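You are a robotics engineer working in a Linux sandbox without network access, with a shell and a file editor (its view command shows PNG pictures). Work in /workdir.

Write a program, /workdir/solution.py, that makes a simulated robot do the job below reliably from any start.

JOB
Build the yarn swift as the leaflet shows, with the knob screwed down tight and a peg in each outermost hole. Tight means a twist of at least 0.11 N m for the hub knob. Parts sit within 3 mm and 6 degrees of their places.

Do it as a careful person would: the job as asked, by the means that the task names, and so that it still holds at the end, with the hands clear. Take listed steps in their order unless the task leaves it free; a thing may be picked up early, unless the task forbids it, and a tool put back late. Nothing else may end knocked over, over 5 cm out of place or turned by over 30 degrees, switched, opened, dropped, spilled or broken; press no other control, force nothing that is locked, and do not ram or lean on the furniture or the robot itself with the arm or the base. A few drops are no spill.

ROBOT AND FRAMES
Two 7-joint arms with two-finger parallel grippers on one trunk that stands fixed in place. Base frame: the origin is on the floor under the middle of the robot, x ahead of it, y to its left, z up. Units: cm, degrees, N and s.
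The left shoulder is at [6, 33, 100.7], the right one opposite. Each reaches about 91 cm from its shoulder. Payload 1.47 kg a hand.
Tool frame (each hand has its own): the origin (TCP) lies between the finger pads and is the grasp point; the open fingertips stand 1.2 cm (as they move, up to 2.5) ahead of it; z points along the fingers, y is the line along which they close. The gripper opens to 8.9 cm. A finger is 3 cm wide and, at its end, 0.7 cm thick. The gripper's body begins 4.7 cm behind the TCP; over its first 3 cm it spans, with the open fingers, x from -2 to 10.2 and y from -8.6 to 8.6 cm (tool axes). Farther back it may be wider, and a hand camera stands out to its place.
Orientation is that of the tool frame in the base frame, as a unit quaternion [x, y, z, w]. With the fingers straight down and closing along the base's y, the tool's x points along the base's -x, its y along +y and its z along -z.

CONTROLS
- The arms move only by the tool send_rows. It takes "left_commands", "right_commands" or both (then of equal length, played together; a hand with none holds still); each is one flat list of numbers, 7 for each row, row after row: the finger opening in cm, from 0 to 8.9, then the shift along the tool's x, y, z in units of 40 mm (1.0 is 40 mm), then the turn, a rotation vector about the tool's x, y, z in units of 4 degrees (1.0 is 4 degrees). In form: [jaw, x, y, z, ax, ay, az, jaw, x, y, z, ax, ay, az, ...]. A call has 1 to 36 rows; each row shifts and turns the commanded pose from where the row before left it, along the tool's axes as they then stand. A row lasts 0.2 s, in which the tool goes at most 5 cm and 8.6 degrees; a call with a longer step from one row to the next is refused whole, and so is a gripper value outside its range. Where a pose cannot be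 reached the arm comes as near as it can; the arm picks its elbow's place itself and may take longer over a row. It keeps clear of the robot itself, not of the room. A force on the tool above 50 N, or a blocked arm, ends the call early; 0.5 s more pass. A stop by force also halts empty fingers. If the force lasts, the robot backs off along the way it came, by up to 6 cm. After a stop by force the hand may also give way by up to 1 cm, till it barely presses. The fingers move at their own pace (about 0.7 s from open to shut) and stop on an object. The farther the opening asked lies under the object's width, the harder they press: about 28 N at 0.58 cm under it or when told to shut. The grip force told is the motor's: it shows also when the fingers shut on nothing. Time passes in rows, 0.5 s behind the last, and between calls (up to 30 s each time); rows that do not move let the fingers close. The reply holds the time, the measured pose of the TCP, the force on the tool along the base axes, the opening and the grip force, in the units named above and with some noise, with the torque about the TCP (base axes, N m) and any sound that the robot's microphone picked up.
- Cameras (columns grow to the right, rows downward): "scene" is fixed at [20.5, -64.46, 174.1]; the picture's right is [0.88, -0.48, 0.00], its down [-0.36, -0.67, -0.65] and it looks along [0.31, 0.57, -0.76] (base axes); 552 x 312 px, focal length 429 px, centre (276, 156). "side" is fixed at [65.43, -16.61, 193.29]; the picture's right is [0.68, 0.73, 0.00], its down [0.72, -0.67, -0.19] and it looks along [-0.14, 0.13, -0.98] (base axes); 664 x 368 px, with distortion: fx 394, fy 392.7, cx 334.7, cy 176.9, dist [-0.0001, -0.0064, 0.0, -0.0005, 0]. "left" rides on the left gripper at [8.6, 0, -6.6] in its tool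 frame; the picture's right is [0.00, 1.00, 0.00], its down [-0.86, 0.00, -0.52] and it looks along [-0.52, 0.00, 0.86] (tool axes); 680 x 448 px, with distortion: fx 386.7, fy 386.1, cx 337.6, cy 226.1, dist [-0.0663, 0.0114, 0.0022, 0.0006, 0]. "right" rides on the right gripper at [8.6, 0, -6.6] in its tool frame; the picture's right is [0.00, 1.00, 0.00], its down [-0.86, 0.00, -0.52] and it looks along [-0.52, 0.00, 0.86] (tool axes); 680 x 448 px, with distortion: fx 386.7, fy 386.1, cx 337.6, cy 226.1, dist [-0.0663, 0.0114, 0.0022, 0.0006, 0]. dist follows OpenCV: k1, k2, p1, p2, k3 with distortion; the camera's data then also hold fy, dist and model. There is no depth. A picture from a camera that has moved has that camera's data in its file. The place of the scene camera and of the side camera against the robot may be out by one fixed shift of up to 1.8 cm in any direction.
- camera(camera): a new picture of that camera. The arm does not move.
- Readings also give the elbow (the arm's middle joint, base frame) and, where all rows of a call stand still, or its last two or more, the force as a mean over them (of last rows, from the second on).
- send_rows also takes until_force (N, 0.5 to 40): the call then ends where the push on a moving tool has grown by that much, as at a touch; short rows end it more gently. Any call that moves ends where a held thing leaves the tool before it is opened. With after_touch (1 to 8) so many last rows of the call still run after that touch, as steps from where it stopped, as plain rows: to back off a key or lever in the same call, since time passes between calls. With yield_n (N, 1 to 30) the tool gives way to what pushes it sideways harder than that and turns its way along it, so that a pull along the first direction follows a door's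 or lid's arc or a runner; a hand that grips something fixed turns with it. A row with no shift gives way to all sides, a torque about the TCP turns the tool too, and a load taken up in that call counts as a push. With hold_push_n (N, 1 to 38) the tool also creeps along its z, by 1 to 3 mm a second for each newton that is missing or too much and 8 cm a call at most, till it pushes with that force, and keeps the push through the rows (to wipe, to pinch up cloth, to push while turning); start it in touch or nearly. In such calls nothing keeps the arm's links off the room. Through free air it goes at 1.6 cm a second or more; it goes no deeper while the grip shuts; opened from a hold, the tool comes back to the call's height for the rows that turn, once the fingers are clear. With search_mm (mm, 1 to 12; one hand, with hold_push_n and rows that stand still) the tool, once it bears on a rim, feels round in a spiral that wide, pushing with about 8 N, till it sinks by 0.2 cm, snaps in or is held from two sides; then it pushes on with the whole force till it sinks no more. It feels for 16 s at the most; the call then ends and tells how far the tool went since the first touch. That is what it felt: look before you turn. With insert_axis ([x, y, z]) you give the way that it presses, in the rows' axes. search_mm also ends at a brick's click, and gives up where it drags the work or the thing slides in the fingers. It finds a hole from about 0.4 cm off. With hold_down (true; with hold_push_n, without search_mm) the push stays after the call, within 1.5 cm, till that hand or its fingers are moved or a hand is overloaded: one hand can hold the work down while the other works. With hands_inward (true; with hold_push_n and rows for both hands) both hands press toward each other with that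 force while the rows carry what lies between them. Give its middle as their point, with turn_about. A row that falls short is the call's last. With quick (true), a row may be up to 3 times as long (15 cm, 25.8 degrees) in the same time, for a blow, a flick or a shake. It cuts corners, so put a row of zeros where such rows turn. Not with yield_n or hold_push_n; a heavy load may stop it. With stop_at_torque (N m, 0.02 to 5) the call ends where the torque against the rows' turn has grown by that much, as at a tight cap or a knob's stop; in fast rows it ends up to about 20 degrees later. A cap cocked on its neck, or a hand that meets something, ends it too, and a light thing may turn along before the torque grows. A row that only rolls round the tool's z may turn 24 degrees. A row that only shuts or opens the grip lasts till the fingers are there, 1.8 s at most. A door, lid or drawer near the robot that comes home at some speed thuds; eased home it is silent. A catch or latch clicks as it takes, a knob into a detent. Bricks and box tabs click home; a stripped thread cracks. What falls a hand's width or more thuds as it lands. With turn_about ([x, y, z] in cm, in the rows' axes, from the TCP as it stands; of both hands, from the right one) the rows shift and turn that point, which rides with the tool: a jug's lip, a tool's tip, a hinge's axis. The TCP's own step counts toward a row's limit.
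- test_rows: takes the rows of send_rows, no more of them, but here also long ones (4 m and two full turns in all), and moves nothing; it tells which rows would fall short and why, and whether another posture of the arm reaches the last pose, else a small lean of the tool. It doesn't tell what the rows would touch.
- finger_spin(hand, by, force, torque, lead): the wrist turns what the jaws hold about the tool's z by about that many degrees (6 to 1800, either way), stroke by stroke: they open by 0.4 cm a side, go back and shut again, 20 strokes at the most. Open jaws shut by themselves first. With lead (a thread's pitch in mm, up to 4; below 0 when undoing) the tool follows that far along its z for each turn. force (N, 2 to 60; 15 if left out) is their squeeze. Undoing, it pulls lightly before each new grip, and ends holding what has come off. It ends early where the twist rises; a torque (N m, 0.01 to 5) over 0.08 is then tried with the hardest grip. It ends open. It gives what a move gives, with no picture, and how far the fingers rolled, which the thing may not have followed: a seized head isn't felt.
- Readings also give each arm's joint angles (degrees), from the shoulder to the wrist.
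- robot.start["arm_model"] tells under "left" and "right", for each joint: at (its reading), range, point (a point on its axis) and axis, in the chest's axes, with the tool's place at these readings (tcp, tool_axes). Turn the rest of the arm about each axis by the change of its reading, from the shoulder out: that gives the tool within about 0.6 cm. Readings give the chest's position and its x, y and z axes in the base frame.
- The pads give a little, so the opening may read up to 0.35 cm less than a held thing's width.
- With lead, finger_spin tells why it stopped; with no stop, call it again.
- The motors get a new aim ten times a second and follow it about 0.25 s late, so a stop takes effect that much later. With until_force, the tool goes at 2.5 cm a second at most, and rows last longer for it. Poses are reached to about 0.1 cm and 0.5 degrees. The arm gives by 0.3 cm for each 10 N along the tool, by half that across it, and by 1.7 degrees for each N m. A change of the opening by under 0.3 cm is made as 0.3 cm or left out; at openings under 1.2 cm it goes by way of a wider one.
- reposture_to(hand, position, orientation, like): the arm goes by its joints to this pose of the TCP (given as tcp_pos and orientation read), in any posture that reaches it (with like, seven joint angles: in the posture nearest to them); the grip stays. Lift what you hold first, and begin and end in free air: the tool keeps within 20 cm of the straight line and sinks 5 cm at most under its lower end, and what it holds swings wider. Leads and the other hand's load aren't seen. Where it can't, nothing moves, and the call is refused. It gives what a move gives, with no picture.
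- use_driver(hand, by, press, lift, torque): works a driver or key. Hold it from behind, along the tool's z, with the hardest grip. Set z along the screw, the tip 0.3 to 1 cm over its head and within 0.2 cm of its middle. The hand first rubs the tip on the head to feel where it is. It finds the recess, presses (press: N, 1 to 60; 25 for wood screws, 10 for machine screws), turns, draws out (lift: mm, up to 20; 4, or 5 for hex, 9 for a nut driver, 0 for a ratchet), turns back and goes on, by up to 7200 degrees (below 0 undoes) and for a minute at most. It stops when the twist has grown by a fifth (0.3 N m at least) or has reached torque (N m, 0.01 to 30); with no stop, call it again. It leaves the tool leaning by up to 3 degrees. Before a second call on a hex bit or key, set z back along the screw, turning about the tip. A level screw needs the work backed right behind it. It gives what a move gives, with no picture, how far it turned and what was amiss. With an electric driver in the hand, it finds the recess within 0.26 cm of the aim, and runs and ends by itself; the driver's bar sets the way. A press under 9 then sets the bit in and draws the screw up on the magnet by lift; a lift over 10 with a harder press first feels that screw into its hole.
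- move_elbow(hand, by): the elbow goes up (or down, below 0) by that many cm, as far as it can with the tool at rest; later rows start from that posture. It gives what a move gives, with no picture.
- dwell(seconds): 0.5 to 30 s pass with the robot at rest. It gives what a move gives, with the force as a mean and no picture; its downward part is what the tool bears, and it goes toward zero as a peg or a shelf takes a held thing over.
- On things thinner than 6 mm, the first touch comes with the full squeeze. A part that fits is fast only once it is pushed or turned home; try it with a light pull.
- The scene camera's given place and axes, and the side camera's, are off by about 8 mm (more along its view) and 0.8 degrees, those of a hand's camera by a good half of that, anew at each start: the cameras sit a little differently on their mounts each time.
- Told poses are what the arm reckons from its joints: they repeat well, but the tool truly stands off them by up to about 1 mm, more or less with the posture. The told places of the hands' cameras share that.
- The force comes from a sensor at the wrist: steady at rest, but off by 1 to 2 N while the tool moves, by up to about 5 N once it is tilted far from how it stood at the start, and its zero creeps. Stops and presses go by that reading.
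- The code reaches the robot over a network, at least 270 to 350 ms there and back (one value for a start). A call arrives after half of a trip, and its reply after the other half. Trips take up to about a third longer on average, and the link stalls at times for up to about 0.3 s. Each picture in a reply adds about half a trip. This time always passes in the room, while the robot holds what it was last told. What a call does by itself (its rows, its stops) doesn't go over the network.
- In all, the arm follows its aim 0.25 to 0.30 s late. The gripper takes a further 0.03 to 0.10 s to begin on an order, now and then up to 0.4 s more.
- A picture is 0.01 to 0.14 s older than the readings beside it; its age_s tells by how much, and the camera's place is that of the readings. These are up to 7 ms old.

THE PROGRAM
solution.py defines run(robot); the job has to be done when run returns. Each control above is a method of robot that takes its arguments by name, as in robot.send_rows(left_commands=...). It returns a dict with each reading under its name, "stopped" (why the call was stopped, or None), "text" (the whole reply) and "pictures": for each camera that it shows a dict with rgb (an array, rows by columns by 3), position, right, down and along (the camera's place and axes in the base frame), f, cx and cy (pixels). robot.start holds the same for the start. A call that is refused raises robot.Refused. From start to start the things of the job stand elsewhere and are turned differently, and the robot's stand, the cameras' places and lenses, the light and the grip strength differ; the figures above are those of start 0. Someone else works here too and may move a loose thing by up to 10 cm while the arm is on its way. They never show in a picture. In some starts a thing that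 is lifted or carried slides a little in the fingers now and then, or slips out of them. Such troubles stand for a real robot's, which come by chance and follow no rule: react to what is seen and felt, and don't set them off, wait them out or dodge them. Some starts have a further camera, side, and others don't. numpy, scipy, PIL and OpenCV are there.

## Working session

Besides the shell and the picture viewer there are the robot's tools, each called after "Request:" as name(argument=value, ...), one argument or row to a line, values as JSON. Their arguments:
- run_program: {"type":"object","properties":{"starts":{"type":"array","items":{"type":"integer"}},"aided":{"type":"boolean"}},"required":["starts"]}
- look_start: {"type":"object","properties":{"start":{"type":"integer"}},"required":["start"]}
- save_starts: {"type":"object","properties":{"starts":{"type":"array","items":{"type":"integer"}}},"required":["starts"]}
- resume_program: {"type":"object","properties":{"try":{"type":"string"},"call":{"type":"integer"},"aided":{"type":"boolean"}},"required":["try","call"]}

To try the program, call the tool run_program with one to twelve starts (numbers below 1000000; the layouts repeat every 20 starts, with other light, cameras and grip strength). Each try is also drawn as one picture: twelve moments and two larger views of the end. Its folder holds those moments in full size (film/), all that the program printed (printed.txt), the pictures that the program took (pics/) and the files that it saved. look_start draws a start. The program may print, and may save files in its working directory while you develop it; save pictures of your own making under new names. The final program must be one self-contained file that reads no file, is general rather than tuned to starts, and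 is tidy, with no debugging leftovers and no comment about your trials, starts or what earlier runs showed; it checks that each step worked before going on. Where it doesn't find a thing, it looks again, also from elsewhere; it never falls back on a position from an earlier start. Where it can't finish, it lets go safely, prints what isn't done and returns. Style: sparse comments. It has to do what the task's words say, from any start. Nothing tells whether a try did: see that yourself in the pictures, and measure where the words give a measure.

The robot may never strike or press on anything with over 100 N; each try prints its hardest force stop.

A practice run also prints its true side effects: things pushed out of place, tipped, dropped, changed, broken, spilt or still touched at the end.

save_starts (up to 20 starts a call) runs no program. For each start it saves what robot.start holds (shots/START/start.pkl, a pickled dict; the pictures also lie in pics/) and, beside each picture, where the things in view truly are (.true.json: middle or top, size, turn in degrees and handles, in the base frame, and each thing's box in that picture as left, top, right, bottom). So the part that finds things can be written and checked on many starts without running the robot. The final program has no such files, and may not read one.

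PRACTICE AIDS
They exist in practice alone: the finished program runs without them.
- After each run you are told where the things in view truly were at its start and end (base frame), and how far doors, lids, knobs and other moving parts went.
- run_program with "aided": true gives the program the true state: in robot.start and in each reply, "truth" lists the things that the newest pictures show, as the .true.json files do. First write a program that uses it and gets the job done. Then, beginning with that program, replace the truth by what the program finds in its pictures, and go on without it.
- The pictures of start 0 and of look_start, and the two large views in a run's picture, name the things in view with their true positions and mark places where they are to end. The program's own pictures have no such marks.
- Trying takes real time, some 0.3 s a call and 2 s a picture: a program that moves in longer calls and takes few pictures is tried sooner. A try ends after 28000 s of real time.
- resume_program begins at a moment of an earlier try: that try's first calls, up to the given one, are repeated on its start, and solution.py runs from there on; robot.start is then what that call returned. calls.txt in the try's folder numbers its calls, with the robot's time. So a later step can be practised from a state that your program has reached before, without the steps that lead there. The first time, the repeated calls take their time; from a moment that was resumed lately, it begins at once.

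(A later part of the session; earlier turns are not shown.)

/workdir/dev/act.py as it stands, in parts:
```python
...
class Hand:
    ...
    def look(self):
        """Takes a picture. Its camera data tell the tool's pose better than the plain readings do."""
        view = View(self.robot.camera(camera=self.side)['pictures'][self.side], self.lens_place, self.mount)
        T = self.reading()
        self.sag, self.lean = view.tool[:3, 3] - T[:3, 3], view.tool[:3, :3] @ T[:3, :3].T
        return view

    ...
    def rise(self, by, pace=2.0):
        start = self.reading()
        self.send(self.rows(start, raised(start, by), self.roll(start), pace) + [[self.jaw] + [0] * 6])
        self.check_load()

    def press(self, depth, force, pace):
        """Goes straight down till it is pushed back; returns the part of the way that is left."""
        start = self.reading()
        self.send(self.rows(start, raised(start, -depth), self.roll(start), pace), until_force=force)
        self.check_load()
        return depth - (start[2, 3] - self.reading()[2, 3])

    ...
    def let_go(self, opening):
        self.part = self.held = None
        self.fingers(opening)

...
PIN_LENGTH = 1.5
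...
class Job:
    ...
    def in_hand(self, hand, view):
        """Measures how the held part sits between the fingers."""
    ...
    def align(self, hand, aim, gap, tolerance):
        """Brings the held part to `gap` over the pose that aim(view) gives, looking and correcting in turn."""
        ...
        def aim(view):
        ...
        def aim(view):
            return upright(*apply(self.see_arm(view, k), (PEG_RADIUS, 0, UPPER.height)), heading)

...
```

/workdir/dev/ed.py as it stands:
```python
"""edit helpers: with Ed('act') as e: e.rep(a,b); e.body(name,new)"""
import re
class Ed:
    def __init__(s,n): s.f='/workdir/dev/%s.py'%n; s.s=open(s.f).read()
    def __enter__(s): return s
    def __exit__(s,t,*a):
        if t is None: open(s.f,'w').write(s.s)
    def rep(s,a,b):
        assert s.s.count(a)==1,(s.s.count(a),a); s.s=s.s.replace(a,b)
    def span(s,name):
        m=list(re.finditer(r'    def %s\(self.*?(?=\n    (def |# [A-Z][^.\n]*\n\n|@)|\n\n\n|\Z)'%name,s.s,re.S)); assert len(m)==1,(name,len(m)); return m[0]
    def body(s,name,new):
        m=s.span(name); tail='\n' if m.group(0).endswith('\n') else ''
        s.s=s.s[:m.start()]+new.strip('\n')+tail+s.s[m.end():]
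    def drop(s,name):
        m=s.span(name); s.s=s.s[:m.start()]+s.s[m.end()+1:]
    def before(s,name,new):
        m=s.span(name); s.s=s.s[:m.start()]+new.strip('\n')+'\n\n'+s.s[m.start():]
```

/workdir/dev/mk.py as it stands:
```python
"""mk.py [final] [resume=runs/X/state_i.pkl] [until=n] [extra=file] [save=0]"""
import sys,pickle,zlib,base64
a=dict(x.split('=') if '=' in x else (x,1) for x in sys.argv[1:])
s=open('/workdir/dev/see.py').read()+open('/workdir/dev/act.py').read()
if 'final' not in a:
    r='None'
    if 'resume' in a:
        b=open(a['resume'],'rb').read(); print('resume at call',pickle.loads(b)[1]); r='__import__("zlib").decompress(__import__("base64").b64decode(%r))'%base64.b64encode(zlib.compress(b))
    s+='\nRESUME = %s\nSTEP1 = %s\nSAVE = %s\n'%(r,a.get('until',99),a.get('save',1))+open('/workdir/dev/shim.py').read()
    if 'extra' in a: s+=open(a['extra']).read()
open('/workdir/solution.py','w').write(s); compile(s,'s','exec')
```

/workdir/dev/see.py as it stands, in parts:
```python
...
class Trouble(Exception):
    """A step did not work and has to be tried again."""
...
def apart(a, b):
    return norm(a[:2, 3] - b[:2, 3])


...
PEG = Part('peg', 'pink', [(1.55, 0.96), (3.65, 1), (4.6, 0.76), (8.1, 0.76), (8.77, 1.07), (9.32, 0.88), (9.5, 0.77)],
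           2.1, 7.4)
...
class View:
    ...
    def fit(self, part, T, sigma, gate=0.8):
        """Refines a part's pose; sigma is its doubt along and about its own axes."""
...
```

```bash
cd /workdir; grep -n -A3 'def apart' dev/see.py; python - <<'EOF'
import sys; sys.path.insert(0,'dev')
from ed import Ed
with Ed('act') as e:
    e.rep("""        if len(fit.holes) < 2:
            raise Trouble('the arms on the hub are not seen well')""","""        if len(fit.holes) < 2 or apart(fit.pose, self.hub) > 0.55:
            raise Trouble('the arms are not seen where the hub was')""")
    e.body('insert_peg','''
    def insert_peg(self, hand, aim):
        """Lowers the held peg into the hole whose mouth aim(view) gives; lets go only once it is seen or felt to be in."""
        def sunk(left):
            view = hand.look()
            try:
                self.in_hand(hand, view)
                return aim(view)[2, 3] - (view.tool @ hand.held)[2, 3]
            except Trouble:
                if left > 0.2:
                    raise
                return PIN_LENGTH

        caught = False
        for _ in range(6):
            if not caught:
                left = self.align(hand, aim, 0.8, 0.04) + PIN_LENGTH - 0.1
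            left = hand.press(left, 2.5, 0.08)
            if sunk(left) > (0.5 if caught else 0.9):
                hand.let_go(PEG.width + 1.2)
                hand.rise(5, pace=1.5)
                return
            # A pin that slips in as the hand eases off is pushed on: pulled back, it would jam and lift the work.
            depth = 0
            while -0.2 < depth < 0.5 and left < PIN_LENGTH + 0.4:
                hand.rise(0.3, pace=0.4)
                left += 0.3
                depth = sunk(left)
            caught = depth > 0
        raise Trouble('the peg does not go into its hole')
''')
EOF
sed -n '/def insert_peg/,/def leaning_pegs/p' dev/act.py; cat dev/see.py
```

```text
64:def apart(a, b):
65-    return norm(a[:2, 3] - b[:2, 3])
66-
67-
    def insert_peg(self, hand, aim):
        """Lowers the held peg into the hole whose mouth aim(view) gives; lets go only once it is seen or felt to be in."""
        def sunk(left):
            view = hand.look()
            try:
                self.in_hand(hand, view)
                return aim(view)[2, 3] - (view.tool @ hand.held)[2, 3]
            except Trouble:
                if left > 0.2:
                    raise
                return PIN_LENGTH

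        caught = False
        for _ in range(6):
            if not caught:
                left = self.align(hand, aim, 0.8, 0.04) + PIN_LENGTH - 0.1
            left = hand.press(left, 2.5, 0.08)
            if sunk(left) > (0.5 if caught else 0.9):
                hand.let_go(PEG.width + 1.2)
                hand.rise(5, pace=1.5)
                return
            # A pin that slips in as the hand eases off is pushed on: pulled back, it would jam and lift the work.
            depth = 0
            while -0.2 < depth < 0.5 and left < PIN_LENGTH + 0.4:
                hand.rise(0.3, pace=0.4)
                left += 0.3
                depth = sunk(left)
            caught = depth > 0
        raise Trouble('the peg does not go into its hole')

    def leaning_pegs(self, view):
"""Builds the yarn swift: spacer, washer, crossed arms and knob on the post, then the four pegs.

Poses are 4 x 4 matrices in the base frame (cm, degrees). A part's own frame has its origin
in the middle of its underside and z up. A heading is the direction of a frame's x axis.
"""
from collections import namedtuple
from contextlib import suppress
from functools import partial
from itertools import product

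import cv2
import numpy as np
from scipy import ndimage
from scipy.spatial.transform import Rotation

inv, norm = np.linalg.inv, np.linalg.norm


class Trouble(Exception):
    """A step did not work and has to be tried again."""


# Geometry

def pose(at=(0, 0, 0), turn=(0, 0, 0)):
    T = np.eye(4)
    T[:3, :3] = turn if np.ndim(turn) == 2 else Rotation.from_rotvec(turn, degrees=True).as_matrix()
    T[:3, 3] = at
    return T


def upright(x, y, z, heading=0):
    return pose((x, y, z), (0, 0, heading))


def raised(T, by):
    return pose((0, 0, by)) @ T


def apply(T, points):
    return np.asarray(points, float) @ T[:3, :3].T + T[:3, 3]


def rotvec(T):
    return Rotation.from_matrix(T[:3, :3]).as_rotvec(degrees=True)


def bearing(v):
    return np.degrees(np.arctan2(v[1], v[0]))


def heading_of(T):
    return bearing(T[:, 0])


def tilt_of(T):
    return np.degrees(np.arccos(np.clip(T[2, 2], -1, 1)))


def stands(T):
    return tilt_of(T) < 35


def apart(a, b):
    return norm(a[:2, 3] - b[:2, 3])


def wrap(angle):
    return (angle + 180) % 360 - 180


def ring(angles):
    a = np.radians(angles)
    return np.stack([np.cos(a), np.sin(a), 0 * a], -1)


def solve(residual, sigma, weight=1.0, scales=(1e6,) * 3, start=0):
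    """Robust Gauss-Newton fit of corrections that are expected to lie within sigma of zero."""
    prior = np.array(sigma, float) ** -2
    x = np.zeros(len(prior)) + start
    for scale in scales:
        e = residual(x)
        J = np.stack([residual(x + 1e-3 * k) - e for k in np.eye(len(x))]) * 1e3
        w = weight / (1 + (e / scale) ** 2) ** 2
        x -= np.linalg.solve(J * w @ J.T + np.diag(prior), J * w @ e + prior * x)
    return x, residual(x)


# The parts

class Part:
    """A turned shape given by (height, radius) pairs, or a bar of half length `half`.

    holes are (x, height, radius); grip is the fingertips' height over the underside.
    """

    def __init__(self, name, colour, profile, width, grip, half=0, holes=()):
        self.name, self.colour, self.width, self.grip, self.half, self.holes = name, colour, width, grip, half, holes
        h, r = np.array(profile, float).T
        self.height, self.radius = h[-1], r.max()
        self.h = np.union1d(h, np.arange(h[0], h[-1], 0.12))
        self.r = np.interp(self.h, h, r)
        self.middle = np.array([0, 0, self.h.mean()])
        if half:
            self.cloud = np.array([(x, y, h[-1]) for x in np.linspace(-half, half, 35) for y in (-r[0], 0, r[0])])
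        else:
            self.cloud = np.vstack([b * ring(np.arange(0, 360, 15)) + (0, 0, a) for a, b in profile])

    def gap(self, camera, rays, shaded=False):
        """Angle by which each ray passes outside the shape; camera is given in the part's frame.

        Where the sides may be lost in shade, the rim of the top counts as an outline too.
        """
        eye, d = camera[:3, 3], rays @ camera[:3, :3].T
        t = (self.h - eye[2]) / (d[:, 2:] + 1e-9)
        x, y = eye[0] + t * d[:, :1], eye[1] + t * d[:, 1:2]
        off = np.maximum(abs(x) - self.half, abs(y) - self.r) if self.half else np.hypot(x, y) - self.r
        angles = np.where(t > 0, off / abs(t), 1)
        whole, top = angles.min(axis=1), angles[:, -1]
        return np.where(shaded & (abs(top) < abs(whole)), top, whole)


BAR = [(0, 1.4), (1.8, 1.4)]
PEG_HOLES = [(x, 1.8, 0.5) for x in (-15.5, -12, -8.5, 8.5, 12, 15.5)]
FOOT = Part('foot', 'brown', [(0.4, 6.43), (1.6, 6.43), (1.9, 6.25), (2.6, 2.2)], 0.8, 3.4)
SPACER = Part('spacer', 'brown', [(0, 2.17), (2.2, 2.17)], 4.35, 0.5, holes=[(0, 2.2, 0.43)])
WASHER = Part('washer', 'white', [(0, 2.1), (0.4, 2.1)], 4.2, -0.3)
LOWER = Part('arm with the notch up', 'pale', BAR, 2.8, 0.35, 17, [(0, 0.9, 0.43)] + PEG_HOLES)
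UPPER = Part('arm with the notch down', 'pale', BAR, 2.8, 0.35, 17, [(0, 1.8, 0.43)] + PEG_HOLES)
SPOKE = Part('arm on the hub', 'pale', BAR, 2.8, 0.35, 17, PEG_HOLES)
KNOB = Part('knob', 'teal', [(0.05, 1.47), (1.95, 1.47), (2.18, 1.28), (2.5, 0.6)], 3.0, 0.65)
PEG = Part('peg', 'pink', [(1.55, 0.96), (3.65, 1), (4.6, 0.76), (8.1, 0.76), (8.77, 1.07), (9.32, 0.88), (9.5, 0.77)],
           2.1, 7.4)


# Seeing

CAMERA = pose((8.6, 0, -6.6), np.array([[0, -0.85568, -0.5175], [1, 0, 0], [0, -0.5175, 0.85568]]))
CELL = 0.2
GRID = np.stack(np.meshgrid(np.arange(10, 90, CELL), np.arange(-65, 80, CELL), indexing='ij'), -1)
Fit = namedtuple('Fit', 'pose score support holes')


def camera_of(picture):
    axes = np.array([picture[k] for k in ('right', 'down', 'along')]).T
    return pose(picture['position'], Rotation.from_matrix(axes).as_matrix())


def sample(image, pixels):
    at = np.moveaxis(pixels[..., ::-1], -1, 0)
    if image.ndim == 3:
        return np.stack([sample(image[..., k], pixels) for k in range(3)], -1)
    return ndimage.map_coordinates(image.astype(np.float32, copy=False), at, order=1, mode='nearest')


class View:
    """A hand camera's picture, with its colours taken relative to the green mat's."""

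    def __init__(self, picture, lens_place, mount):
        self.told = camera_of(picture)
        self.tool, self.camera = self.told @ inv(lens_place), self.told @ mount
        self.f = picture['f']
        self.lens = np.array([[self.f, 0, picture['cx']], [0, picture.get('fy', self.f), picture['cy']], [0, 0, 1]])
        self.dist = np.array(picture.get('dist', [0] * 5), float)
        rgb = picture['rgb'].astype(np.float32) + 1
        self.size = np.array(rgb.shape[1::-1])
        smooth = cv2.GaussianBlur(rgb, (0, 0), 1)
        r, g, b = cv2.split(smooth)
        green = (g > 1.3 * r) & (g > 0.85 * b) & (g > 40)
        mat = np.median(rgb[green], axis=0) if green.sum() > 2000 else np.float32([64, 106, 89])
        self.image = rgb / mat
        r, light, b = cv2.split(np.log(smooth / mat))
        red, blue = r - light, b - light
        self.masks = {
            'mat': (abs(red) < 0.25) & (abs(blue) < 0.1),
            'brown': (red > 0.42) & (blue < 0.06) & (light < 0.25),
            'wood': (red > 0.5) & (blue < -0.03),
            'pale': (red > 0.45) & (blue < 0.05) & (light > 0.1),
            'white': (red > 0.15) & (red - blue < 0.66) & (light > 0.3),
            'pink': (red > 0.75) & (blue > 0.27),
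            'teal': (red < 0.15) & (blue - 0.25 * red > 0.09)}

    def project(self, points):
        """Pixels of base-frame points; those far outside the picture come out at -1."""
        local = apply(inv(self.camera), points)
        seen = norm(local[..., :2], axis=-1) < 1.6 * local[..., 2]
        x, y = np.moveaxis(local[..., :2] / np.where(seen, local[..., 2], 1e9)[..., None], -1, 0)
        k1, k2, p1, p2, k3 = self.dist
        rr = x * x + y * y
        k = 1 + rr * (k1 + rr * (k2 + rr * k3))
        bent = np.stack([x * k + 2 * p1 * x * y + p2 * (rr + 2 * x * x), y * k + 2 * p2 * x * y + p1 * (rr + 2 * y * y)], -1)
        return np.where(seen[..., None], bent * self.lens.diagonal()[:2] + self.lens[:2, 2], -1)

    def inside(self, pixels, margin=0):
        return ((pixels >= margin) & (pixels <= self.size - 1 - margin)).all(axis=-1)

    def rays(self, pixels):
        if not len(pixels):
            return np.zeros((0, 3))
        flat = cv2.undistortPoints(np.array(pixels, float).reshape(-1, 1, 2), self.lens, self.dist)[:, 0]
        return np.c_[flat, np.ones(len(flat))]

    def on_plane(self, pixels, z):
        d = self.rays(pixels) @ self.camera[:3, :3].T
        return self.camera[:3, 3] + d * ((z - self.camera[2, 3]) / np.minimum(d[:, 2:], -1e-3))

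    def shows(self, colour, points):
        pixels = self.project(points)
        return sample(self.masks[colour], pixels) * self.inside(pixels)

    def misses(self, part, T, rays):
        return part.gap(inv(T) @ self.camera, rays, part.colour in ('pale', 'white')) * self.f

    def ignore(self, part, T):
        """Takes a known thing out of its colour's mask."""
        mask = self.masks[part.colour]
        pixels = np.argwhere(mask)
        mask[tuple(pixels[part.gap(inv(T) @ self.camera, self.rays(pixels[:, ::-1])) < 0.02].T)] = False

    def outline(self, part, T, gate):
        """Rays through the colour edges, found to a fraction of a pixel, that lie near the part's outline."""
        mask = ~self.masks['mat'] if part.colour == 'brown' else self.masks[part.colour]
        mask = ndimage.binary_opening(mask, np.ones((2, 2)))
        p = np.argwhere(mask & ~ndimage.binary_erosion(mask))[:, ::-1].astype(float)
        p = p[self.inside(p, 5)]
        p = p[abs(self.misses(part, T, self.rays(p))) < gate]
        soft = cv2.GaussianBlur(mask.astype(np.float32), (0, 0), 2)
        out = -np.stack([sample(g, p) for g in np.gradient(soft)[::-1]], -1)
        out /= norm(out, axis=1, keepdims=True) + 1e-9
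        for _ in range(3):
            line = sample(self.image, p[:, None] + out[:, None] * np.linspace(-4, 4, 17)[:, None])
            outer = line[:, -3:].mean(axis=1)
            step = line[:, :3].mean(axis=1) - outer
            share = np.einsum('ijk,ik->ij', line[:, 3:-3] - outer[:, None], step) / ((step ** 2).sum(1)[:, None] + 1e-6)
            shift = (share.clip(-0.2, 1.2).mean(axis=1) - 0.5) * 5.5
            p = p + out * shift[:, None]
        good = (sample(mask, p - 3 * out) > 0.5) & (sample(mask, p + 3 * out) < 0.5)
        return self.rays(p[good & (abs(shift) < 0.3) & (norm(step, axis=1) > 0.15)])

    def hole(self, T, hole, search):
        """Pixel of the middle of a hole whose rim shows within `search` cm of its expected place, or None."""
        x, h, radius = hole
        middle = np.array([x, 0, h], float)
        at = apply(T, middle)
        if not self.inside(self.project(apply(T, middle + radius * ring(np.arange(0, 360, 90)))), 3).all():
            return None
        rim, fine = ring(np.arange(0, 360, 15)), 1.6 * norm(at - self.camera[:3, 3]) / self.f
        grid = np.stack(np.meshgrid(*[np.linspace(-1, 1, 11)] * 2, [0]), -1).reshape(-1, 1, 3)
        for span in (search, search / 4, search / 20):
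            d = max(fine, span / 5)
            inner, outer = (sample(self.image[..., 0], self.project(apply(T, middle + span * grid + r * rim)))
                            for r in (radius - d, radius + d))
            drop = (outer - inner) / np.median(outer, axis=1, keepdims=True)
            best = np.tanh(2 * np.maximum(drop, -0.5 * drop)).mean(axis=1).argmax()
            middle = middle + span * grid[best, 0]
        return self.project(apply(T, middle)) if np.percentile(drop[best], 30) > 0.12 else None

    def fit(self, part, T, sigma, gate=0.8):
        """Refines a part's pose; sigma is its doubt along and about its own axes."""
        guess, x = T, np.zeros(6)
        scale = self.f / max(4, norm(apply(T, (0, 0, part.height / 2)) - self.camera[:3, 3]))
        for gate, rough in ((gate, True), (0.2, False)):
            rays = self.outline(part, T, gate * scale + 2)
            count, rays = len(rays), rays[::len(rays) // 250 + 1]
            found = [(hole, self.hole(T, hole, max(gate, 0.3))) for hole in part.holes]
            found = [(hole, pixel) for hole, pixel in found if pixel is not None]
            spots = np.array([(hole[0], 0, hole[1]) for hole, _ in found]).reshape(-1, 3)
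            pixels = np.array([pixel for _, pixel in found]).reshape(-1, 2)

            def residual(x):
                T = guess @ pose(x[:3], x[3:])
                return np.r_[self.misses(part, T, rays), (self.project(apply(T, spots)) - pixels).ravel()]

            trust = 0.3 if rough and len(found) > 1 else 40
            weight = np.r_[np.full(len(rays), min(0.3, trust / (len(rays) + 1))), np.full(pixels.size, 5.0)]
            x, e = solve(residual, sigma, weight, np.geomspace(gate * scale + 2, 1.2, 7), x)
            T = guess @ pose(x[:3], x[3:])
        close = 1 / (1 + (e / 1.5) ** 2) ** 2
        score = close[:len(rays)].sum() * count / max(1, len(rays))
        holes = [hole for (hole, _), miss in zip(found, norm(e[len(rays):].reshape(-1, 2), axis=1)) if miss < 2]
        local = apply(inv(self.camera) @ T, part.cloud)
        hull = cv2.convexHull(np.float32(local[:, :2] / np.maximum(local[:, 2:], 1) * self.f))
        return Fit(T, score + 30 * len(holes), score / (0.9 * cv2.arcLength(hull, True) + 1), holes)

    def fit_loose(self, part, T, gate, lean=0.1):
        if part.half:
            return self.fit(part, T, (1, 1, 1.5, 0.1, 3, 3), gate)
        return self.fit(part, T, (1, 1, 0.6, lean, lean, 0.1) if stands(T) else (0.6, 1.5, 1.5, 15, 4, 0.1), gate)

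    def fit_any_way(self, part, xy, floor):
        """The best fit of a turned part that stands or lies with its middle near xy."""
        standing = self.fit_loose(part, upright(*xy, floor), 1.2)
        on_side = pose(turn=(0, -90, 0)) @ pose(-part.middle)
        lying = [self.fit_loose(part, upright(*xy, floor + part.radius, a) @ on_side, 1.2) for a in range(0, 360, 30)]
        best = max(lying, key=lambda fit: fit.score)
        return best if best.score > 1.15 * standing.score else standing

    def fills(self, part, T):
        return self.shows(part.colour, apply(T, part.cloud * (0.7, 0.7, 1))).mean() > 0.7

    def plan(self, colour, z):
        """Where the colour shows on the level z, over the cells of GRID."""
        return self.shows(colour, np.dstack([GRID, np.full(GRID.shape[:2], z)])).astype(np.float32)

    def spots(self, colour, z, inner, outer, weights, least):
        """Places on the level z where a disc of one radius stands out from the ring round it."""
        n = int(outer / CELL) + 1
        r = CELL * np.hypot(*np.mgrid[-n:n + 1, -n:n + 1])
        zones = r <= inner, (r > inner + 0.25) & (r <= outer)
        match = cv2.filter2D(self.plan(colour, z), -1, sum(w * zone / zone.sum() for w, zone in zip(weights, zones)))
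        match = cv2.GaussianBlur(match, (0, 0), 0.7)
        peaks = (match > least) & (match == ndimage.maximum_filter(match, n + 2))
        return GRID[peaks][np.argsort(-match[peaks])]

    def find(self, part, floor, allowed):
        """Fits of the upright parts of this kind that stand on the level floor, or a little over it."""
        if part.half:
            return self.find_arms(part, floor, allowed)
        top = part.h[part.r > 0.99 * part.radius].max()
        seeds = self.spots(part.colour, floor + top, part.radius - 0.1, part.radius + 0.9, (1, -0.7), 0.45)
        fits = [self.fit_loose(part, upright(x, y, floor), 0.8) for x, y in seeds[allowed(seeds)][:10]]
        return [fit for fit in fits
                if (fit.support > 0.5 or fit.score > 100) and abs(fit.pose[2, 3] - floor) < 2.5 and self.fills(part, fit.pose)]

    def find_fallen(self, part, floor, allowed):
        size = max(part.radius, np.ptp(part.h) / 2)
        seeds = self.spots(part.colour, floor + part.radius, size, size + 1, (1, -0.3), 0.12)
        fits = [self.fit_any_way(part, xy, floor) for xy in seeds[allowed(seeds)][:3]]
        return [fit for fit in fits if fit.support > 0.45 and self.fills(part, fit.pose)]

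    def find_arms(self, part, floor, allowed):
        """Arms are found by their rows of holes. One end lies on the floor; the other may be propped up."""
        pits = self.spots('pale', floor + part.height, 0.35, 1.25, (-1, 1), 0.65)
        pits, fits = pits[allowed(pits)], []
        for i, j in np.argwhere(abs(norm(pits[:, None] - pits, axis=2) - 7) < 0.5):
            end = upright(*pits[i], floor, bearing(pits[j] - pits[i]))
            expected = apply(end, [(x + 15.5, 0, 0) for x, _, _ in part.holes])[:, :2]
            if (norm(expected[:, None] - pits, axis=2).min(axis=1) < 1.2).sum() < 3:
                continue
            fit = self.fit_loose(part, end @ pose((15.5, 0, 0)), 1.1)
            if fit.support < 0.5 or tilt_of(fit.pose) > 3 or abs(fit.pose[2, 3] - floor) > 1:
                ramps = [self.propped(end, slope) for slope in (7, 14, 21)]
                fit = max([fit] + [self.fit_loose(part, T, 1.1) for T in ramps], key=lambda fit: fit.score)
            if len(fit.holes) >= 4 and self.is_kind(part, fit.pose):
                fits.append(fit)
        return fits

    def propped(self, end, slope):
        """The pose of an arm that rises at this slope and looks as if it lay flat from its outer hole at `end`."""
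        hole, inner = apply(end, [(0, 0, 1.8), (7, 0, 1.8)])
        inner += (self.camera[:3, 3] - inner) * 7 * np.sin(np.radians(slope)) / (self.camera[2, 3] - inner[2])
        return upright(*hole, bearing(inner - hole)) @ pose(turn=(0, -slope, 0)) @ pose((15.5, 0, -1.8))

    def is_kind(self, arm, T):
        """The two arms differ in the height of their middle hole's rim."""
        pixel = self.hole(T, (0, 1.35, 0.43), 0.8)
        if pixel is None:
            return False
        low, high = norm(self.project(apply(T, [(0, 0, 0.9), (0, 0, 1.8)])) - pixel, axis=1)
        return (high - low if arm is LOWER else low - high) > 1.2

    def spoke(self, hub, z, near, span):
        """Heading of an arm that lies on the hub with its top at the level z."""
        headings = near + np.arange(-span, span, 0.5)
        along = ring(headings[:, None] + np.array([0, 180]))[:, :, None]
        across = np.cross((0, 0, 1), along)
        line = np.r_[hub[:2, 3], z] + along * np.arange(5, 16.6, 0.5)[:, None]
        match = sum(w * self.shows('pale', line + across * y) for y, w in ((-1.9, -0.6), (-0.9, 1), (0.9, 1), (1.9, -0.6)))
        return headings[ndimage.gaussian_filter1d(match.sum(axis=(1, 2)), 3).argmax()]
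```

```bash
cd /workdir
python dev/mk.py final; cp solution.py old/final_v4.py; cp dev/act.py old/act_v4.py; wc solution.py; python -m pyflakes solution.py 2>&1 | head; grep -n -E 'truth|open\(|pickle|import os' solution.py; awk 'length>130' solution.py
```

```text
 1306  7852 62445 solution.py
python3.13: No module named pyflakes
```

Request:
run_program(
  starts=[50,51,52,53,54,55,57,59,60,61,62,63],
)

```text
start 50: the program ran to its end; ended at 830 s after 317 calls; force stops 0; side effects: none; picture: runs/035_start50/film.png
truly, at the start (base frame, cm): swift foot middle [48.1, 8.3, 79.5], turned 137.0 degrees; hub spacer middle [61.5, -0.9, 76.4], turned -156.0 degrees; slip washer middle [47.3, -22.3, 76.3], turned 90.0 degrees; swift arm middle [56.3, 28.2, 76.2], turned -164.0 degrees; swift arm middle [56.7, 43.8, 76.2], turned -180.0 degrees; skein peg middle [56.7, -14.2, 80.1], turned 90.0 degrees; skein peg middle [64.7, -14.1, 80.1], turned 90.0 degrees; skein peg middle [56.8, -22.2, 80.1], turned 90.0 degrees; skein peg middle [64.8, -22.1, 80.1], turned 90.0 degrees; hub knob middle [59.7, -28.4, 76.5], turned -92.0 degrees; swift project board middle [56.5, 10.8, 75.4], turned -90.0 degrees
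truly, at the end (base frame, cm): swift foot middle [47.4, 7.9, 79.5], turned 124.0 degrees; hub spacer middle [47.3, 7.9, 79.0], turned -145.0 degrees; slip washer middle [47.3, 7.9, 80.3], turned 76.0 degrees; swift arm middle [47.4, 7.9, 81.4], turned -10.0 degrees; swift arm middle [47.4, 7.9, 81.4], turned -100.0 degrees; skein peg middle [32.1, 10.5, 85.5], turned -59.0 degrees; skein peg middle [50.0, 23.2, 85.5], turned -154.0 degrees; skein peg middle [62.7, 5.3, 85.5], turned 130.0 degrees; skein peg middle [44.8, -7.4, 85.5], turned 31.0 degrees; hub knob middle [47.4, 7.9, 83.7], turned -56.0 degrees
Trying to put on the arm with the notch up: the fingers met something on the way to the arm with the notch up
The yarn swift is built.

start 51: the program ran to its end; ended at 803 s after 324 calls; force stops 0; side effects: none; picture: runs/035_start51/film.png
truly, at the start (base frame, cm): swift foot middle [32.3, 28.9, 79.5], turned 169.0 degrees; hub spacer middle [30.2, -4.1, 76.4], turned 63.0 degrees; slip washer middle [31.7, -18.4, 76.3], turned 90.0 degrees; swift arm middle [41.5, 39.6, 76.2], turned -180.0 degrees; swift arm middle [41.5, 47.6, 76.2], turned -180.0 degrees; skein peg middle [41.2, -10.4, 80.1], turned 90.0 degrees; skein peg middle [49.2, -10.4, 80.1], turned 90.0 degrees; skein peg middle [41.2, -18.4, 80.1], turned 90.0 degrees; skein peg middle [49.2, -18.4, 80.1], turned 90.0 degrees; hub knob middle [47.1, -27.5, 76.5], turned 61.0 degrees; swift project board middle [41.1, 14.6, 75.4], turned -90.0 degrees; yarn swift leaflet middle [74.3, 17.0, 87.3], turned -96.0 degrees
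truly, at the end (base frame, cm): swift foot middle [33.4, 11.7, 79.5], turned 135.0 degrees; hub spacer middle [33.4, 11.7, 79.0], turned 95.0 degrees; slip washer middle [33.4, 11.7, 80.3], turned 134.0 degrees; swift arm middle [33.4, 11.7, 81.4], turned 112.0 degrees; swift arm middle [33.4, 11.7, 81.4], turned -157.0 degrees; skein peg middle [39.2, -2.7, 85.5], turned 103.0 degrees; skein peg middle [47.7, 17.9, 85.5], turned 105.0 degrees; skein peg middle [19.2, 5.6, 85.5], turned -22.0 degrees; skein peg middle [27.6, 26.1, 85.5], turned 132.0 degrees; hub knob middle [33.4, 11.7, 83.7], turned 93.0 degrees
The yarn swift is built.

start 52: the program ran to its end; ended at 889 s after 373 calls; force stops 0; side effects: none; picture: runs/035_start52/film.png
truly, at the start (base frame, cm): swift foot middle [55.1, 7.2, 79.5], turned 105.0 degrees; hub spacer middle [42.0, -8.8, 76.4], turned 45.0 degrees; slip washer middle [46.8, -37.8, 76.3], turned 90.0 degrees; swift arm middle [57.2, 20.1, 76.2], turned 180.0 degrees; swift arm middle [57.2, 28.1, 76.2], turned 180.0 degrees; skein peg middle [56.3, -29.9, 80.1], turned 90.0 degrees; skein peg middle [64.3, -29.9, 80.1], turned 90.0 degrees; skein peg middle [56.3, -37.9, 80.1], turned 90.0 degrees; skein peg middle [64.3, -37.9, 80.1], turned 90.0 degrees; hub knob middle [38.3, -31.3, 76.5], turned 63.0 degrees; swift project board middle [56.5, -4.9, 75.4], turned -90.0 degrees
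truly, at the end (base frame, cm): swift foot middle [49.0, 2.2, 79.5], turned 86.0 degrees; hub spacer middle [49.0, 2.1, 79.0], turned 34.0 degrees; slip washer middle [49.0, 2.1, 80.3], turned -176.0 degrees; swift arm middle [48.9, 2.1, 81.4], turned 73.0 degrees; swift arm middle [48.9, 2.1, 81.4], turned -18.0 degrees; skein peg middle [44.5, -12.7, 85.5], turned 38.0 degrees; skein peg middle [34.2, 6.9, 85.5], turned -48.0 degrees; skein peg middle [53.3, 17.0, 85.5], turned 53.0 degrees; skein peg middle [63.6, -2.7, 85.5], turned 141.0 degrees; hub knob middle [49.0, 2.2, 83.7], turned 99.0 degrees
Trying to put on the arm with the notch down: the fingers did not close on the arm with the notch down
Trying to put on the arm with the notch down: the arm with the notch down slipped out of the fingers
The yarn swift is built.

start 53: the program ran to its end; ended at 721 s after 285 calls; force stops 0; side effects: none; picture: runs/035_start53/film.png
truly, at the start (base frame, cm): swift foot middle [43.9, -3.1, 79.5], turned 61.0 degrees; hub spacer middle [65.4, -18.1, 76.4], turned 25.0 degrees; slip washer middle [42.0, -32.8, 76.3], turned 90.0 degrees; swift arm middle [49.3, 18.7, 76.2], turned 173.0 degrees; swift arm middle [51.6, 33.2, 76.2], turned -180.0 degrees; skein peg middle [51.5, -24.8, 80.1], turned 90.0 degrees; skein peg middle [59.5, -24.7, 80.1], turned 90.0 degrees; skein peg middle [51.5, -32.8, 80.1], turned 90.0 degrees; skein peg middle [59.5, -32.7, 80.1], turned 90.0 degrees; hub knob middle [36.4, 9.0, 76.5], turned 163.0 degrees; swift project board middle [51.3, 0.2, 75.4], turned -90.0 degrees
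truly, at the end (base frame, cm): swift foot middle [43.8, -3.1, 79.5], turned 49.0 degrees; hub spacer middle [43.9, -3.1, 79.0], turned 36.0 degrees; slip washer middle [43.9, -3.1, 80.3], turned 50.0 degrees; swift arm middle [43.9, -3.1, 81.4], turned 104.0 degrees; swift arm middle [43.9, -3.1, 81.4], turned 16.0 degrees; skein peg middle [47.7, -18.2, 85.5], turned 75.0 degrees; skein peg middle [58.9, 1.0, 85.5], turned -20.0 degrees; skein peg middle [29.0, -7.3, 85.5], turned -23.0 degrees; skein peg middle [40.1, 11.9, 85.5], turned 78.0 degrees; hub knob middle [43.8, -3.1, 83.7], turned 147.0 degrees
The yarn swift is built.

start 54: the program ran to its end; ended at 760 s after 306 calls; force stops 0; side effects: none; picture: runs/035_start54/film.png
truly, at the start (base frame, cm): swift foot middle [51.5, 24.6, 79.5], turned -139.0 degrees; hub spacer middle [30.7, 26.5, 76.4], turned 122.0 degrees; slip washer middle [32.1, -16.3, 76.3], turned 90.0 degrees; swift arm middle [42.1, 41.7, 76.2], turned -180.0 degrees; swift arm middle [42.1, 49.7, 76.2], turned -180.0 degrees; skein peg middle [41.6, -8.3, 80.1], turned 90.0 degrees; skein peg middle [49.6, -8.3, 80.1], turned 90.0 degrees; skein peg middle [41.6, -16.3, 80.1], turned 90.0 degrees; skein peg middle [49.6, -16.3, 80.1], turned 90.0 degrees; hub knob middle [32.0, 6.5, 76.5], turned 27.0 degrees; swift project board middle [41.6, 16.7, 75.4], turned -90.0 degrees; yarn swift leaflet middle [75.4, 7.6, 87.3], turned -80.0 degrees
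truly, at the end (base frame, cm): swift foot middle [40.8, 13.3, 79.5], turned -159.0 degrees; hub spacer middle [40.8, 13.3, 79.0], turned 101.0 degrees; slip washer middle [40.8, 13.3, 80.3], turned 148.0 degrees; swift arm middle [40.8, 13.3, 81.4], turned 144.0 degrees; swift arm middle [40.9, 13.3, 81.4], turned 55.0 degrees; skein peg middle [32.0, 0.6, 85.5], turned -20.0 degrees; skein peg middle [49.7, 26.0, 85.5], turned 124.0 degrees; skein peg middle [53.4, 4.1, 85.5], turned -2.0 degrees; skein peg middle [28.3, 22.5, 85.5], turned 124.0 degrees; hub knob middle [40.8, 13.3, 83.7], turned 31.0 degrees
The yarn swift is built.

start 55: the program ran to its end; ended at 840 s after 344 calls; force stops 0; side effects: none; picture: runs/035_start55/film.png
truly, at the start (base frame, cm): swift foot middle [55.0, 6.5, 79.5], turned 114.0 degrees; hub spacer middle [63.5, -11.9, 76.4], turned -178.0 degrees; slip washer middle [47.0, -27.0, 76.3], turned 90.0 degrees; swift arm middle [53.4, 29.7, 76.2], turned 171.0 degrees; swift arm middle [57.0, 39.0, 76.2], turned -180.0 degrees; skein peg middle [56.5, -19.0, 80.1], turned 90.0 degrees; skein peg middle [64.5, -19.0, 80.1], turned 90.0 degrees; skein peg middle [56.5, -27.0, 80.1], turned 90.0 degrees; skein peg middle [64.5, -27.0, 80.1], turned 90.0 degrees; hub knob middle [52.2, -9.8, 76.5], turned 117.0 degrees; swift project board middle [56.5, 6.0, 75.4], turned -90.0 degrees
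truly, at the end (base frame, cm): swift foot middle [47.9, 2.5, 79.5], turned 103.0 degrees; hub spacer middle [47.9, 2.5, 79.0], turned -172.0 degrees; slip washer middle [47.9, 2.6, 80.3], turned 66.0 degrees; swift arm middle [47.9, 2.6, 81.4], turned -100.0 degrees; swift arm middle [47.9, 2.6, 81.4], turned 169.0 degrees; skein peg middle [50.6, 17.9, 85.5], turned -111.0 degrees; skein peg middle [63.2, -0.3, 85.5], turned 115.0 degrees; skein peg middle [32.7, 5.4, 85.5], turned -166.0 degrees; skein peg middle [45.3, -12.7, 85.5], turned 31.0 degrees; hub knob middle [47.9, 2.5, 83.7], turned 139.0 degrees
Trying to put on the spacer: the spacer slid in the fingers
The yarn swift is built.

start 57: the program ran to its end; ended at 756 s after 294 calls; force stops 0; side effects: none; picture: runs/035_start57/film.png
truly, at the start (base frame, cm): swift foot middle [49.0, -7.0, 79.5], turned 159.0 degrees; hub spacer middle [56.0, -42.0, 76.4], turned 65.0 degrees; slip washer middle [37.2, -33.3, 76.3], turned 90.0 degrees; swift arm middle [45.5, 22.6, 76.2], turned 167.0 degrees; swift arm middle [47.0, 32.7, 76.2], turned -180.0 degrees; skein peg middle [46.7, -25.3, 80.1], turned 90.0 degrees; skein peg middle [54.7, -25.3, 80.1], turned 90.0 degrees; skein peg middle [46.7, -33.3, 80.1], turned 90.0 degrees; skein peg middle [54.7, -33.3, 80.1], turned 90.0 degrees; hub knob middle [62.5, -12.3, 76.5], turned 63.0 degrees; swift project board middle [46.6, -0.3, 75.4], turned -90.0 degrees; yarn swift leaflet middle [79.0, -4.1, 87.3], turned -90.0 degrees
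truly, at the end (base frame, cm): swift foot middle [45.9, -3.4, 79.5], turned 150.0 degrees; hub spacer middle [46.0, -3.4, 79.0], turned 96.0 degrees; slip washer middle [46.0, -3.4, 80.3], turned -177.0 degrees; swift arm middle [46.0, -3.4, 81.4], turned 131.0 degrees; swift arm middle [46.0, -3.4, 81.4], turned -138.0 degrees; skein peg middle [35.8, 8.3, 85.5], turned 126.0 degrees; skein peg middle [56.2, -15.0, 85.5], turned 141.0 degrees; skein peg middle [57.5, 7.1, 85.5], turned -117.0 degrees; skein peg middle [34.6, -13.8, 85.5], turned 32.0 degrees; hub knob middle [45.9, -3.4, 83.7], turned 27.0 degrees
The yarn swift is built.

start 59: the program ran to its end; ended at 745 s after 307 calls; force stops 0; side effects: none; picture: runs/035_start59/film.png
truly, at the start (base frame, cm): swift foot middle [48.7, 11.3, 79.5], turned -34.0 degrees; hub spacer middle [59.7, -32.5, 76.4], turned 4.0 degrees; slip washer middle [41.8, -25.7, 76.3], turned 91.0 degrees; swift arm middle [52.5, 28.3, 76.2], turned -16.0 degrees; swift arm middle [50.8, 40.4, 76.2], turned -179.0 degrees; skein peg middle [51.2, -17.6, 80.1], turned 91.0 degrees; skein peg middle [59.2, -17.5, 80.1], turned 91.0 degrees; skein peg middle [51.3, -25.6, 80.1], turned 91.0 degrees; skein peg middle [59.3, -25.5, 80.1], turned 91.0 degrees; hub knob middle [34.2, -9.8, 76.5], turned -161.0 degrees; swift project board middle [50.8, 7.4, 75.4], turned -89.0 degrees
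truly, at the end (base frame, cm): swift foot middle [43.9, 5.6, 79.5], turned -49.0 degrees; hub spacer middle [43.9, 5.5, 79.0], turned 48.0 degrees; slip washer middle [43.9, 5.6, 80.3], turned 55.0 degrees; swift arm middle [44.0, 5.5, 81.4], turned -153.0 degrees; swift arm middle [44.0, 5.5, 81.4], turned 115.0 degrees; skein peg middle [30.1, -1.4, 85.5], turned -16.0 degrees; skein peg middle [57.8, 12.5, 85.5], turned 43.0 degrees; skein peg middle [50.6, -8.5, 85.5], turned 66.0 degrees; skein peg middle [37.3, 19.6, 85.5], turned 81.0 degrees; hub knob middle [43.9, 5.6, 83.7], turned -140.0 degrees
The yarn swift is built.

start 60: the program ran to its end; ended at 795 s after 310 calls; force stops 0; side effects: none; picture: runs/035_start60/film.png
truly, at the start (base frame, cm): swift foot middle [57.8, 19.4, 79.5], turned -76.0 degrees; hub spacer middle [63.2, -34.9, 76.4], turned -149.0 degrees; slip washer middle [47.0, -27.0, 76.3], turned 90.0 degrees; swift arm middle [57.0, 31.0, 76.2], turned -180.0 degrees; swift arm middle [57.0, 39.0, 76.2], turned -180.0 degrees; skein peg middle [56.5, -19.0, 80.1], turned 90.0 degrees; skein peg middle [64.5, -19.0, 80.1], turned 90.0 degrees; skein peg middle [56.5, -27.0, 80.1], turned 90.0 degrees; skein peg middle [64.5, -27.0, 80.1], turned 90.0 degrees; hub knob middle [42.0, -19.0, 76.5], turned 88.0 degrees; swift project board middle [56.5, 6.0, 75.4], turned -90.0 degrees
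truly, at the end (base frame, cm): swift foot middle [48.2, 1.8, 79.5], turned -100.0 degrees; hub spacer middle [48.2, 1.7, 79.0], turned -114.0 degrees; slip washer middle [48.2, 1.7, 80.3], turned 54.0 degrees; swift arm middle [48.2, 1.7, 81.4], turned 17.0 degrees; swift arm middle [48.2, 1.7, 81.4], turned 106.0 degrees; skein peg middle [33.5, -2.9, 85.5], turned 4.0 degrees; skein peg middle [63.0, 6.4, 85.5], turned 15.0 degrees; skein peg middle [52.6, -13.2, 85.5], turned 62.0 degrees; skein peg middle [43.9, 16.6, 85.5], turned 76.0 degrees; hub knob middle [48.2, 1.8, 83.7], turned 109.0 degrees
The yarn swift is built.

start 61: the program ran to its end; ended at 771 s after 314 calls; force stops 0; side effects: none; picture: runs/035_start61/film.png
truly, at the start (base frame, cm): swift foot middle [40.1, 9.8, 79.5], turned -134.0 degrees; hub spacer middle [43.8, -20.9, 76.4], turned 132.0 degrees; slip washer middle [35.9, -13.0, 76.3], turned 90.0 degrees; swift arm middle [43.7, 42.0, 76.2], turned -1.0 degrees; swift arm middle [45.8, 53.0, 76.2], turned -180.0 degrees; skein peg middle [45.3, -5.0, 80.1], turned 90.0 degrees; skein peg middle [53.3, -5.0, 80.1], turned 90.0 degrees; skein peg middle [45.4, -13.0, 80.1], turned 90.0 degrees; skein peg middle [53.4, -13.0, 80.1], turned 90.0 degrees; hub knob middle [49.4, 30.9, 76.5], turned -163.0 degrees; swift project board middle [45.3, 20.0, 75.4], turned -90.0 degrees
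truly, at the end (base frame, cm): swift foot middle [36.7, 15.3, 79.5], turned -132.0 degrees; hub spacer middle [36.8, 15.3, 79.0], turned 168.0 degrees; slip washer middle [36.8, 15.3, 80.3], turned 151.0 degrees; swift arm middle [36.8, 15.3, 81.4], turned 73.0 degrees; swift arm middle [36.8, 15.3, 81.4], turned 161.0 degrees; skein peg middle [41.4, 30.1, 85.5], turned -157.0 degrees; skein peg middle [22.1, 20.3, 85.5], turned -133.0 degrees; skein peg middle [51.5, 10.4, 85.5], turned 113.0 degrees; skein peg middle [32.1, 0.6, 85.5], turned 34.0 degrees; hub knob middle [36.7, 15.3, 83.7], turned 174.0 degrees
The yarn swift is built.

start 62: the program ran to its end; ended at 757 s after 323 calls; force stops 0; side effects: none; picture: runs/035_start62/film.png
truly, at the start (base frame, cm): swift foot middle [34.2, 3.3, 79.5], turned -32.0 degrees; hub spacer middle [54.2, 2.7, 76.4], turned -136.0 degrees; slip washer middle [35.8, -30.3, 76.3], turned 90.0 degrees; swift arm middle [46.2, 17.8, 76.2], turned 175.0 degrees; swift arm middle [45.4, 35.8, 76.2], turned -180.0 degrees; skein peg middle [45.2, -22.2, 80.1], turned 90.0 degrees; skein peg middle [53.2, -22.1, 80.1], turned 90.0 degrees; skein peg middle [45.3, -30.2, 80.1], turned 90.0 degrees; skein peg middle [53.3, -30.1, 80.1], turned 90.0 degrees; hub knob middle [36.2, -15.6, 76.5], turned -53.0 degrees; swift project board middle [45.1, 2.8, 75.4], turned -90.0 degrees; yarn swift leaflet middle [81.0, -2.5, 87.3], turned -88.0 degrees
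truly, at the end (base frame, cm): swift foot middle [38.2, 3.6, 79.5], turned -39.0 degrees; hub spacer middle [38.2, 3.6, 79.0], turned -127.0 degrees; slip washer middle [38.2, 3.5, 80.3], turned 75.0 degrees; swift arm middle [38.2, 3.6, 81.4], turned 113.0 degrees; swift arm middle [38.2, 3.6, 81.4], turned 25.0 degrees; skein peg middle [44.4, -10.6, 85.5], turned 94.0 degrees; skein peg middle [52.4, 10.0, 85.5], turned 4.0 degrees; skein peg middle [24.2, -2.9, 85.5], turned -5.0 degrees; skein peg middle [32.1, 17.8, 85.5], turned 138.0 degrees; hub knob middle [38.2, 3.6, 83.7], turned -26.0 degrees
The yarn swift is built.

start 63: the program ran to its end; ended at 863 s after 340 calls; force stops 0; side effects: none; picture: runs/035_start63/film.png
truly, at the start (base frame, cm): swift foot middle [47.7, 14.0, 79.5], turned 9.0 degrees; hub spacer middle [28.3, 19.2, 76.4], turned 84.0 degrees; slip washer middle [31.9, -20.4, 76.3], turned 91.0 degrees; swift arm middle [41.2, 37.8, 76.2], turned -179.0 degrees; swift arm middle [41.1, 45.8, 76.2], turned -179.0 degrees; skein peg middle [41.3, -12.2, 80.1], turned 91.0 degrees; skein peg middle [49.3, -12.1, 80.1], turned 91.0 degrees; skein peg middle [41.4, -20.2, 80.1], turned 91.0 degrees; skein peg middle [49.4, -20.1, 80.1], turned 91.0 degrees; hub knob middle [23.3, -4.3, 76.5], turned 74.0 degrees; swift project board middle [41.0, 12.8, 75.4], turned -89.0 degrees; yarn swift leaflet middle [74.8, 5.8, 87.3], turned -92.0 degrees
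truly, at the end (base frame, cm): swift foot middle [38.4, 9.9, 79.5], turned -7.0 degrees; hub spacer middle [38.4, 9.9, 79.0], turned 53.0 degrees; slip washer middle [38.5, 9.9, 80.3], turned 144.0 degrees; swift arm middle [38.5, 9.8, 81.4], turned 130.0 degrees; swift arm middle [38.5, 9.9, 81.4], turned 41.0 degrees; skein peg middle [26.8, -0.3, 85.5], turned -13.0 degrees; skein peg middle [48.4, -2.0, 85.5], turned 90.0 degrees; skein peg middle [50.2, 20.0, 85.5], turned 126.0 degrees; skein peg middle [28.6, 21.8, 85.5], turned 129.0 degrees; hub knob middle [38.4, 9.9, 83.7], turned 107.0 degrees
Trying to put on the spacer: the spacer slipped out of the fingers
The yarn swift is built.
```

```bash
cd /workdir
ls runs/035_start52 runs/035_start52/film; grep -h -o -E 'twist at[^;]*' runs/03[2]*/log.txt runs/029*/log.txt | sort | uniq -c | sort -rn | head -20; grep -h finger runs/032_start40/log.txt | cut -c1-400; grep -n finger_spin runs/035_start5[0-2]/calls.txt | cut -c1-200
```

```text
runs/035_start52:
calls.txt
film
film.png
pics
printed.txt
solution.py

runs/035_start52/film:
00_0s.png
01_24s.png
02_68s.png
03_94s.png
04_139s.png
05_177s.png
06_249s.png
07_314s.png
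08_439s.png
09_614s.png
10_824s.png
11_889s.png
     21 twist at the wrist rose to the torque asked for
  #210 527s finger r n=0 [48.16, 1.62, 85.58] F [-0.2, -0.6, -0.5] open 4.4 j [42, 22, -3, 107, 1, 52, 139] {'fingers rolled': 900.0, 'strokes': 6} 
  #215 597s finger r n=0 [48.13, 1.61, 85.42] F [0.2, -0.6, -0.9] open 4.4 j [37, 21, 3, 109, -2, 49, 90] {'fingers rolled': 900.0, 'strokes': 6} 
  #221 643s finger r n=0 [48.22, 1.61, 85.45] F [0.3, -0.5, -0.5] open 4.35 j [30, 22, 10, 108, -4, 51, 47] {'fingers rolled': 358.0, 'strokes': 4} STOP the twist at the wrist rose to the torque asked for
runs/035_start50/calls.txt:194:194 494.3 s finger_spin
runs/035_start50/calls.txt:199:199 561.4 s finger_spin
runs/035_start50/calls.txt:205:205 607.0 s finger_spin
runs/035_start51/calls.txt:175:175 437.5 s finger_spin
runs/035_start51/calls.txt:180:180 507.9 s finger_spin
runs/035_start51/calls.txt:186:186 554.1 s finger_spin
runs/035_start52/calls.txt:248:248 545.3 s finger_spin
runs/035_start52/calls.txt:253:253 614.2 s finger_spin
runs/035_start52/calls.txt:259:259 667.5 s finger_spin
```

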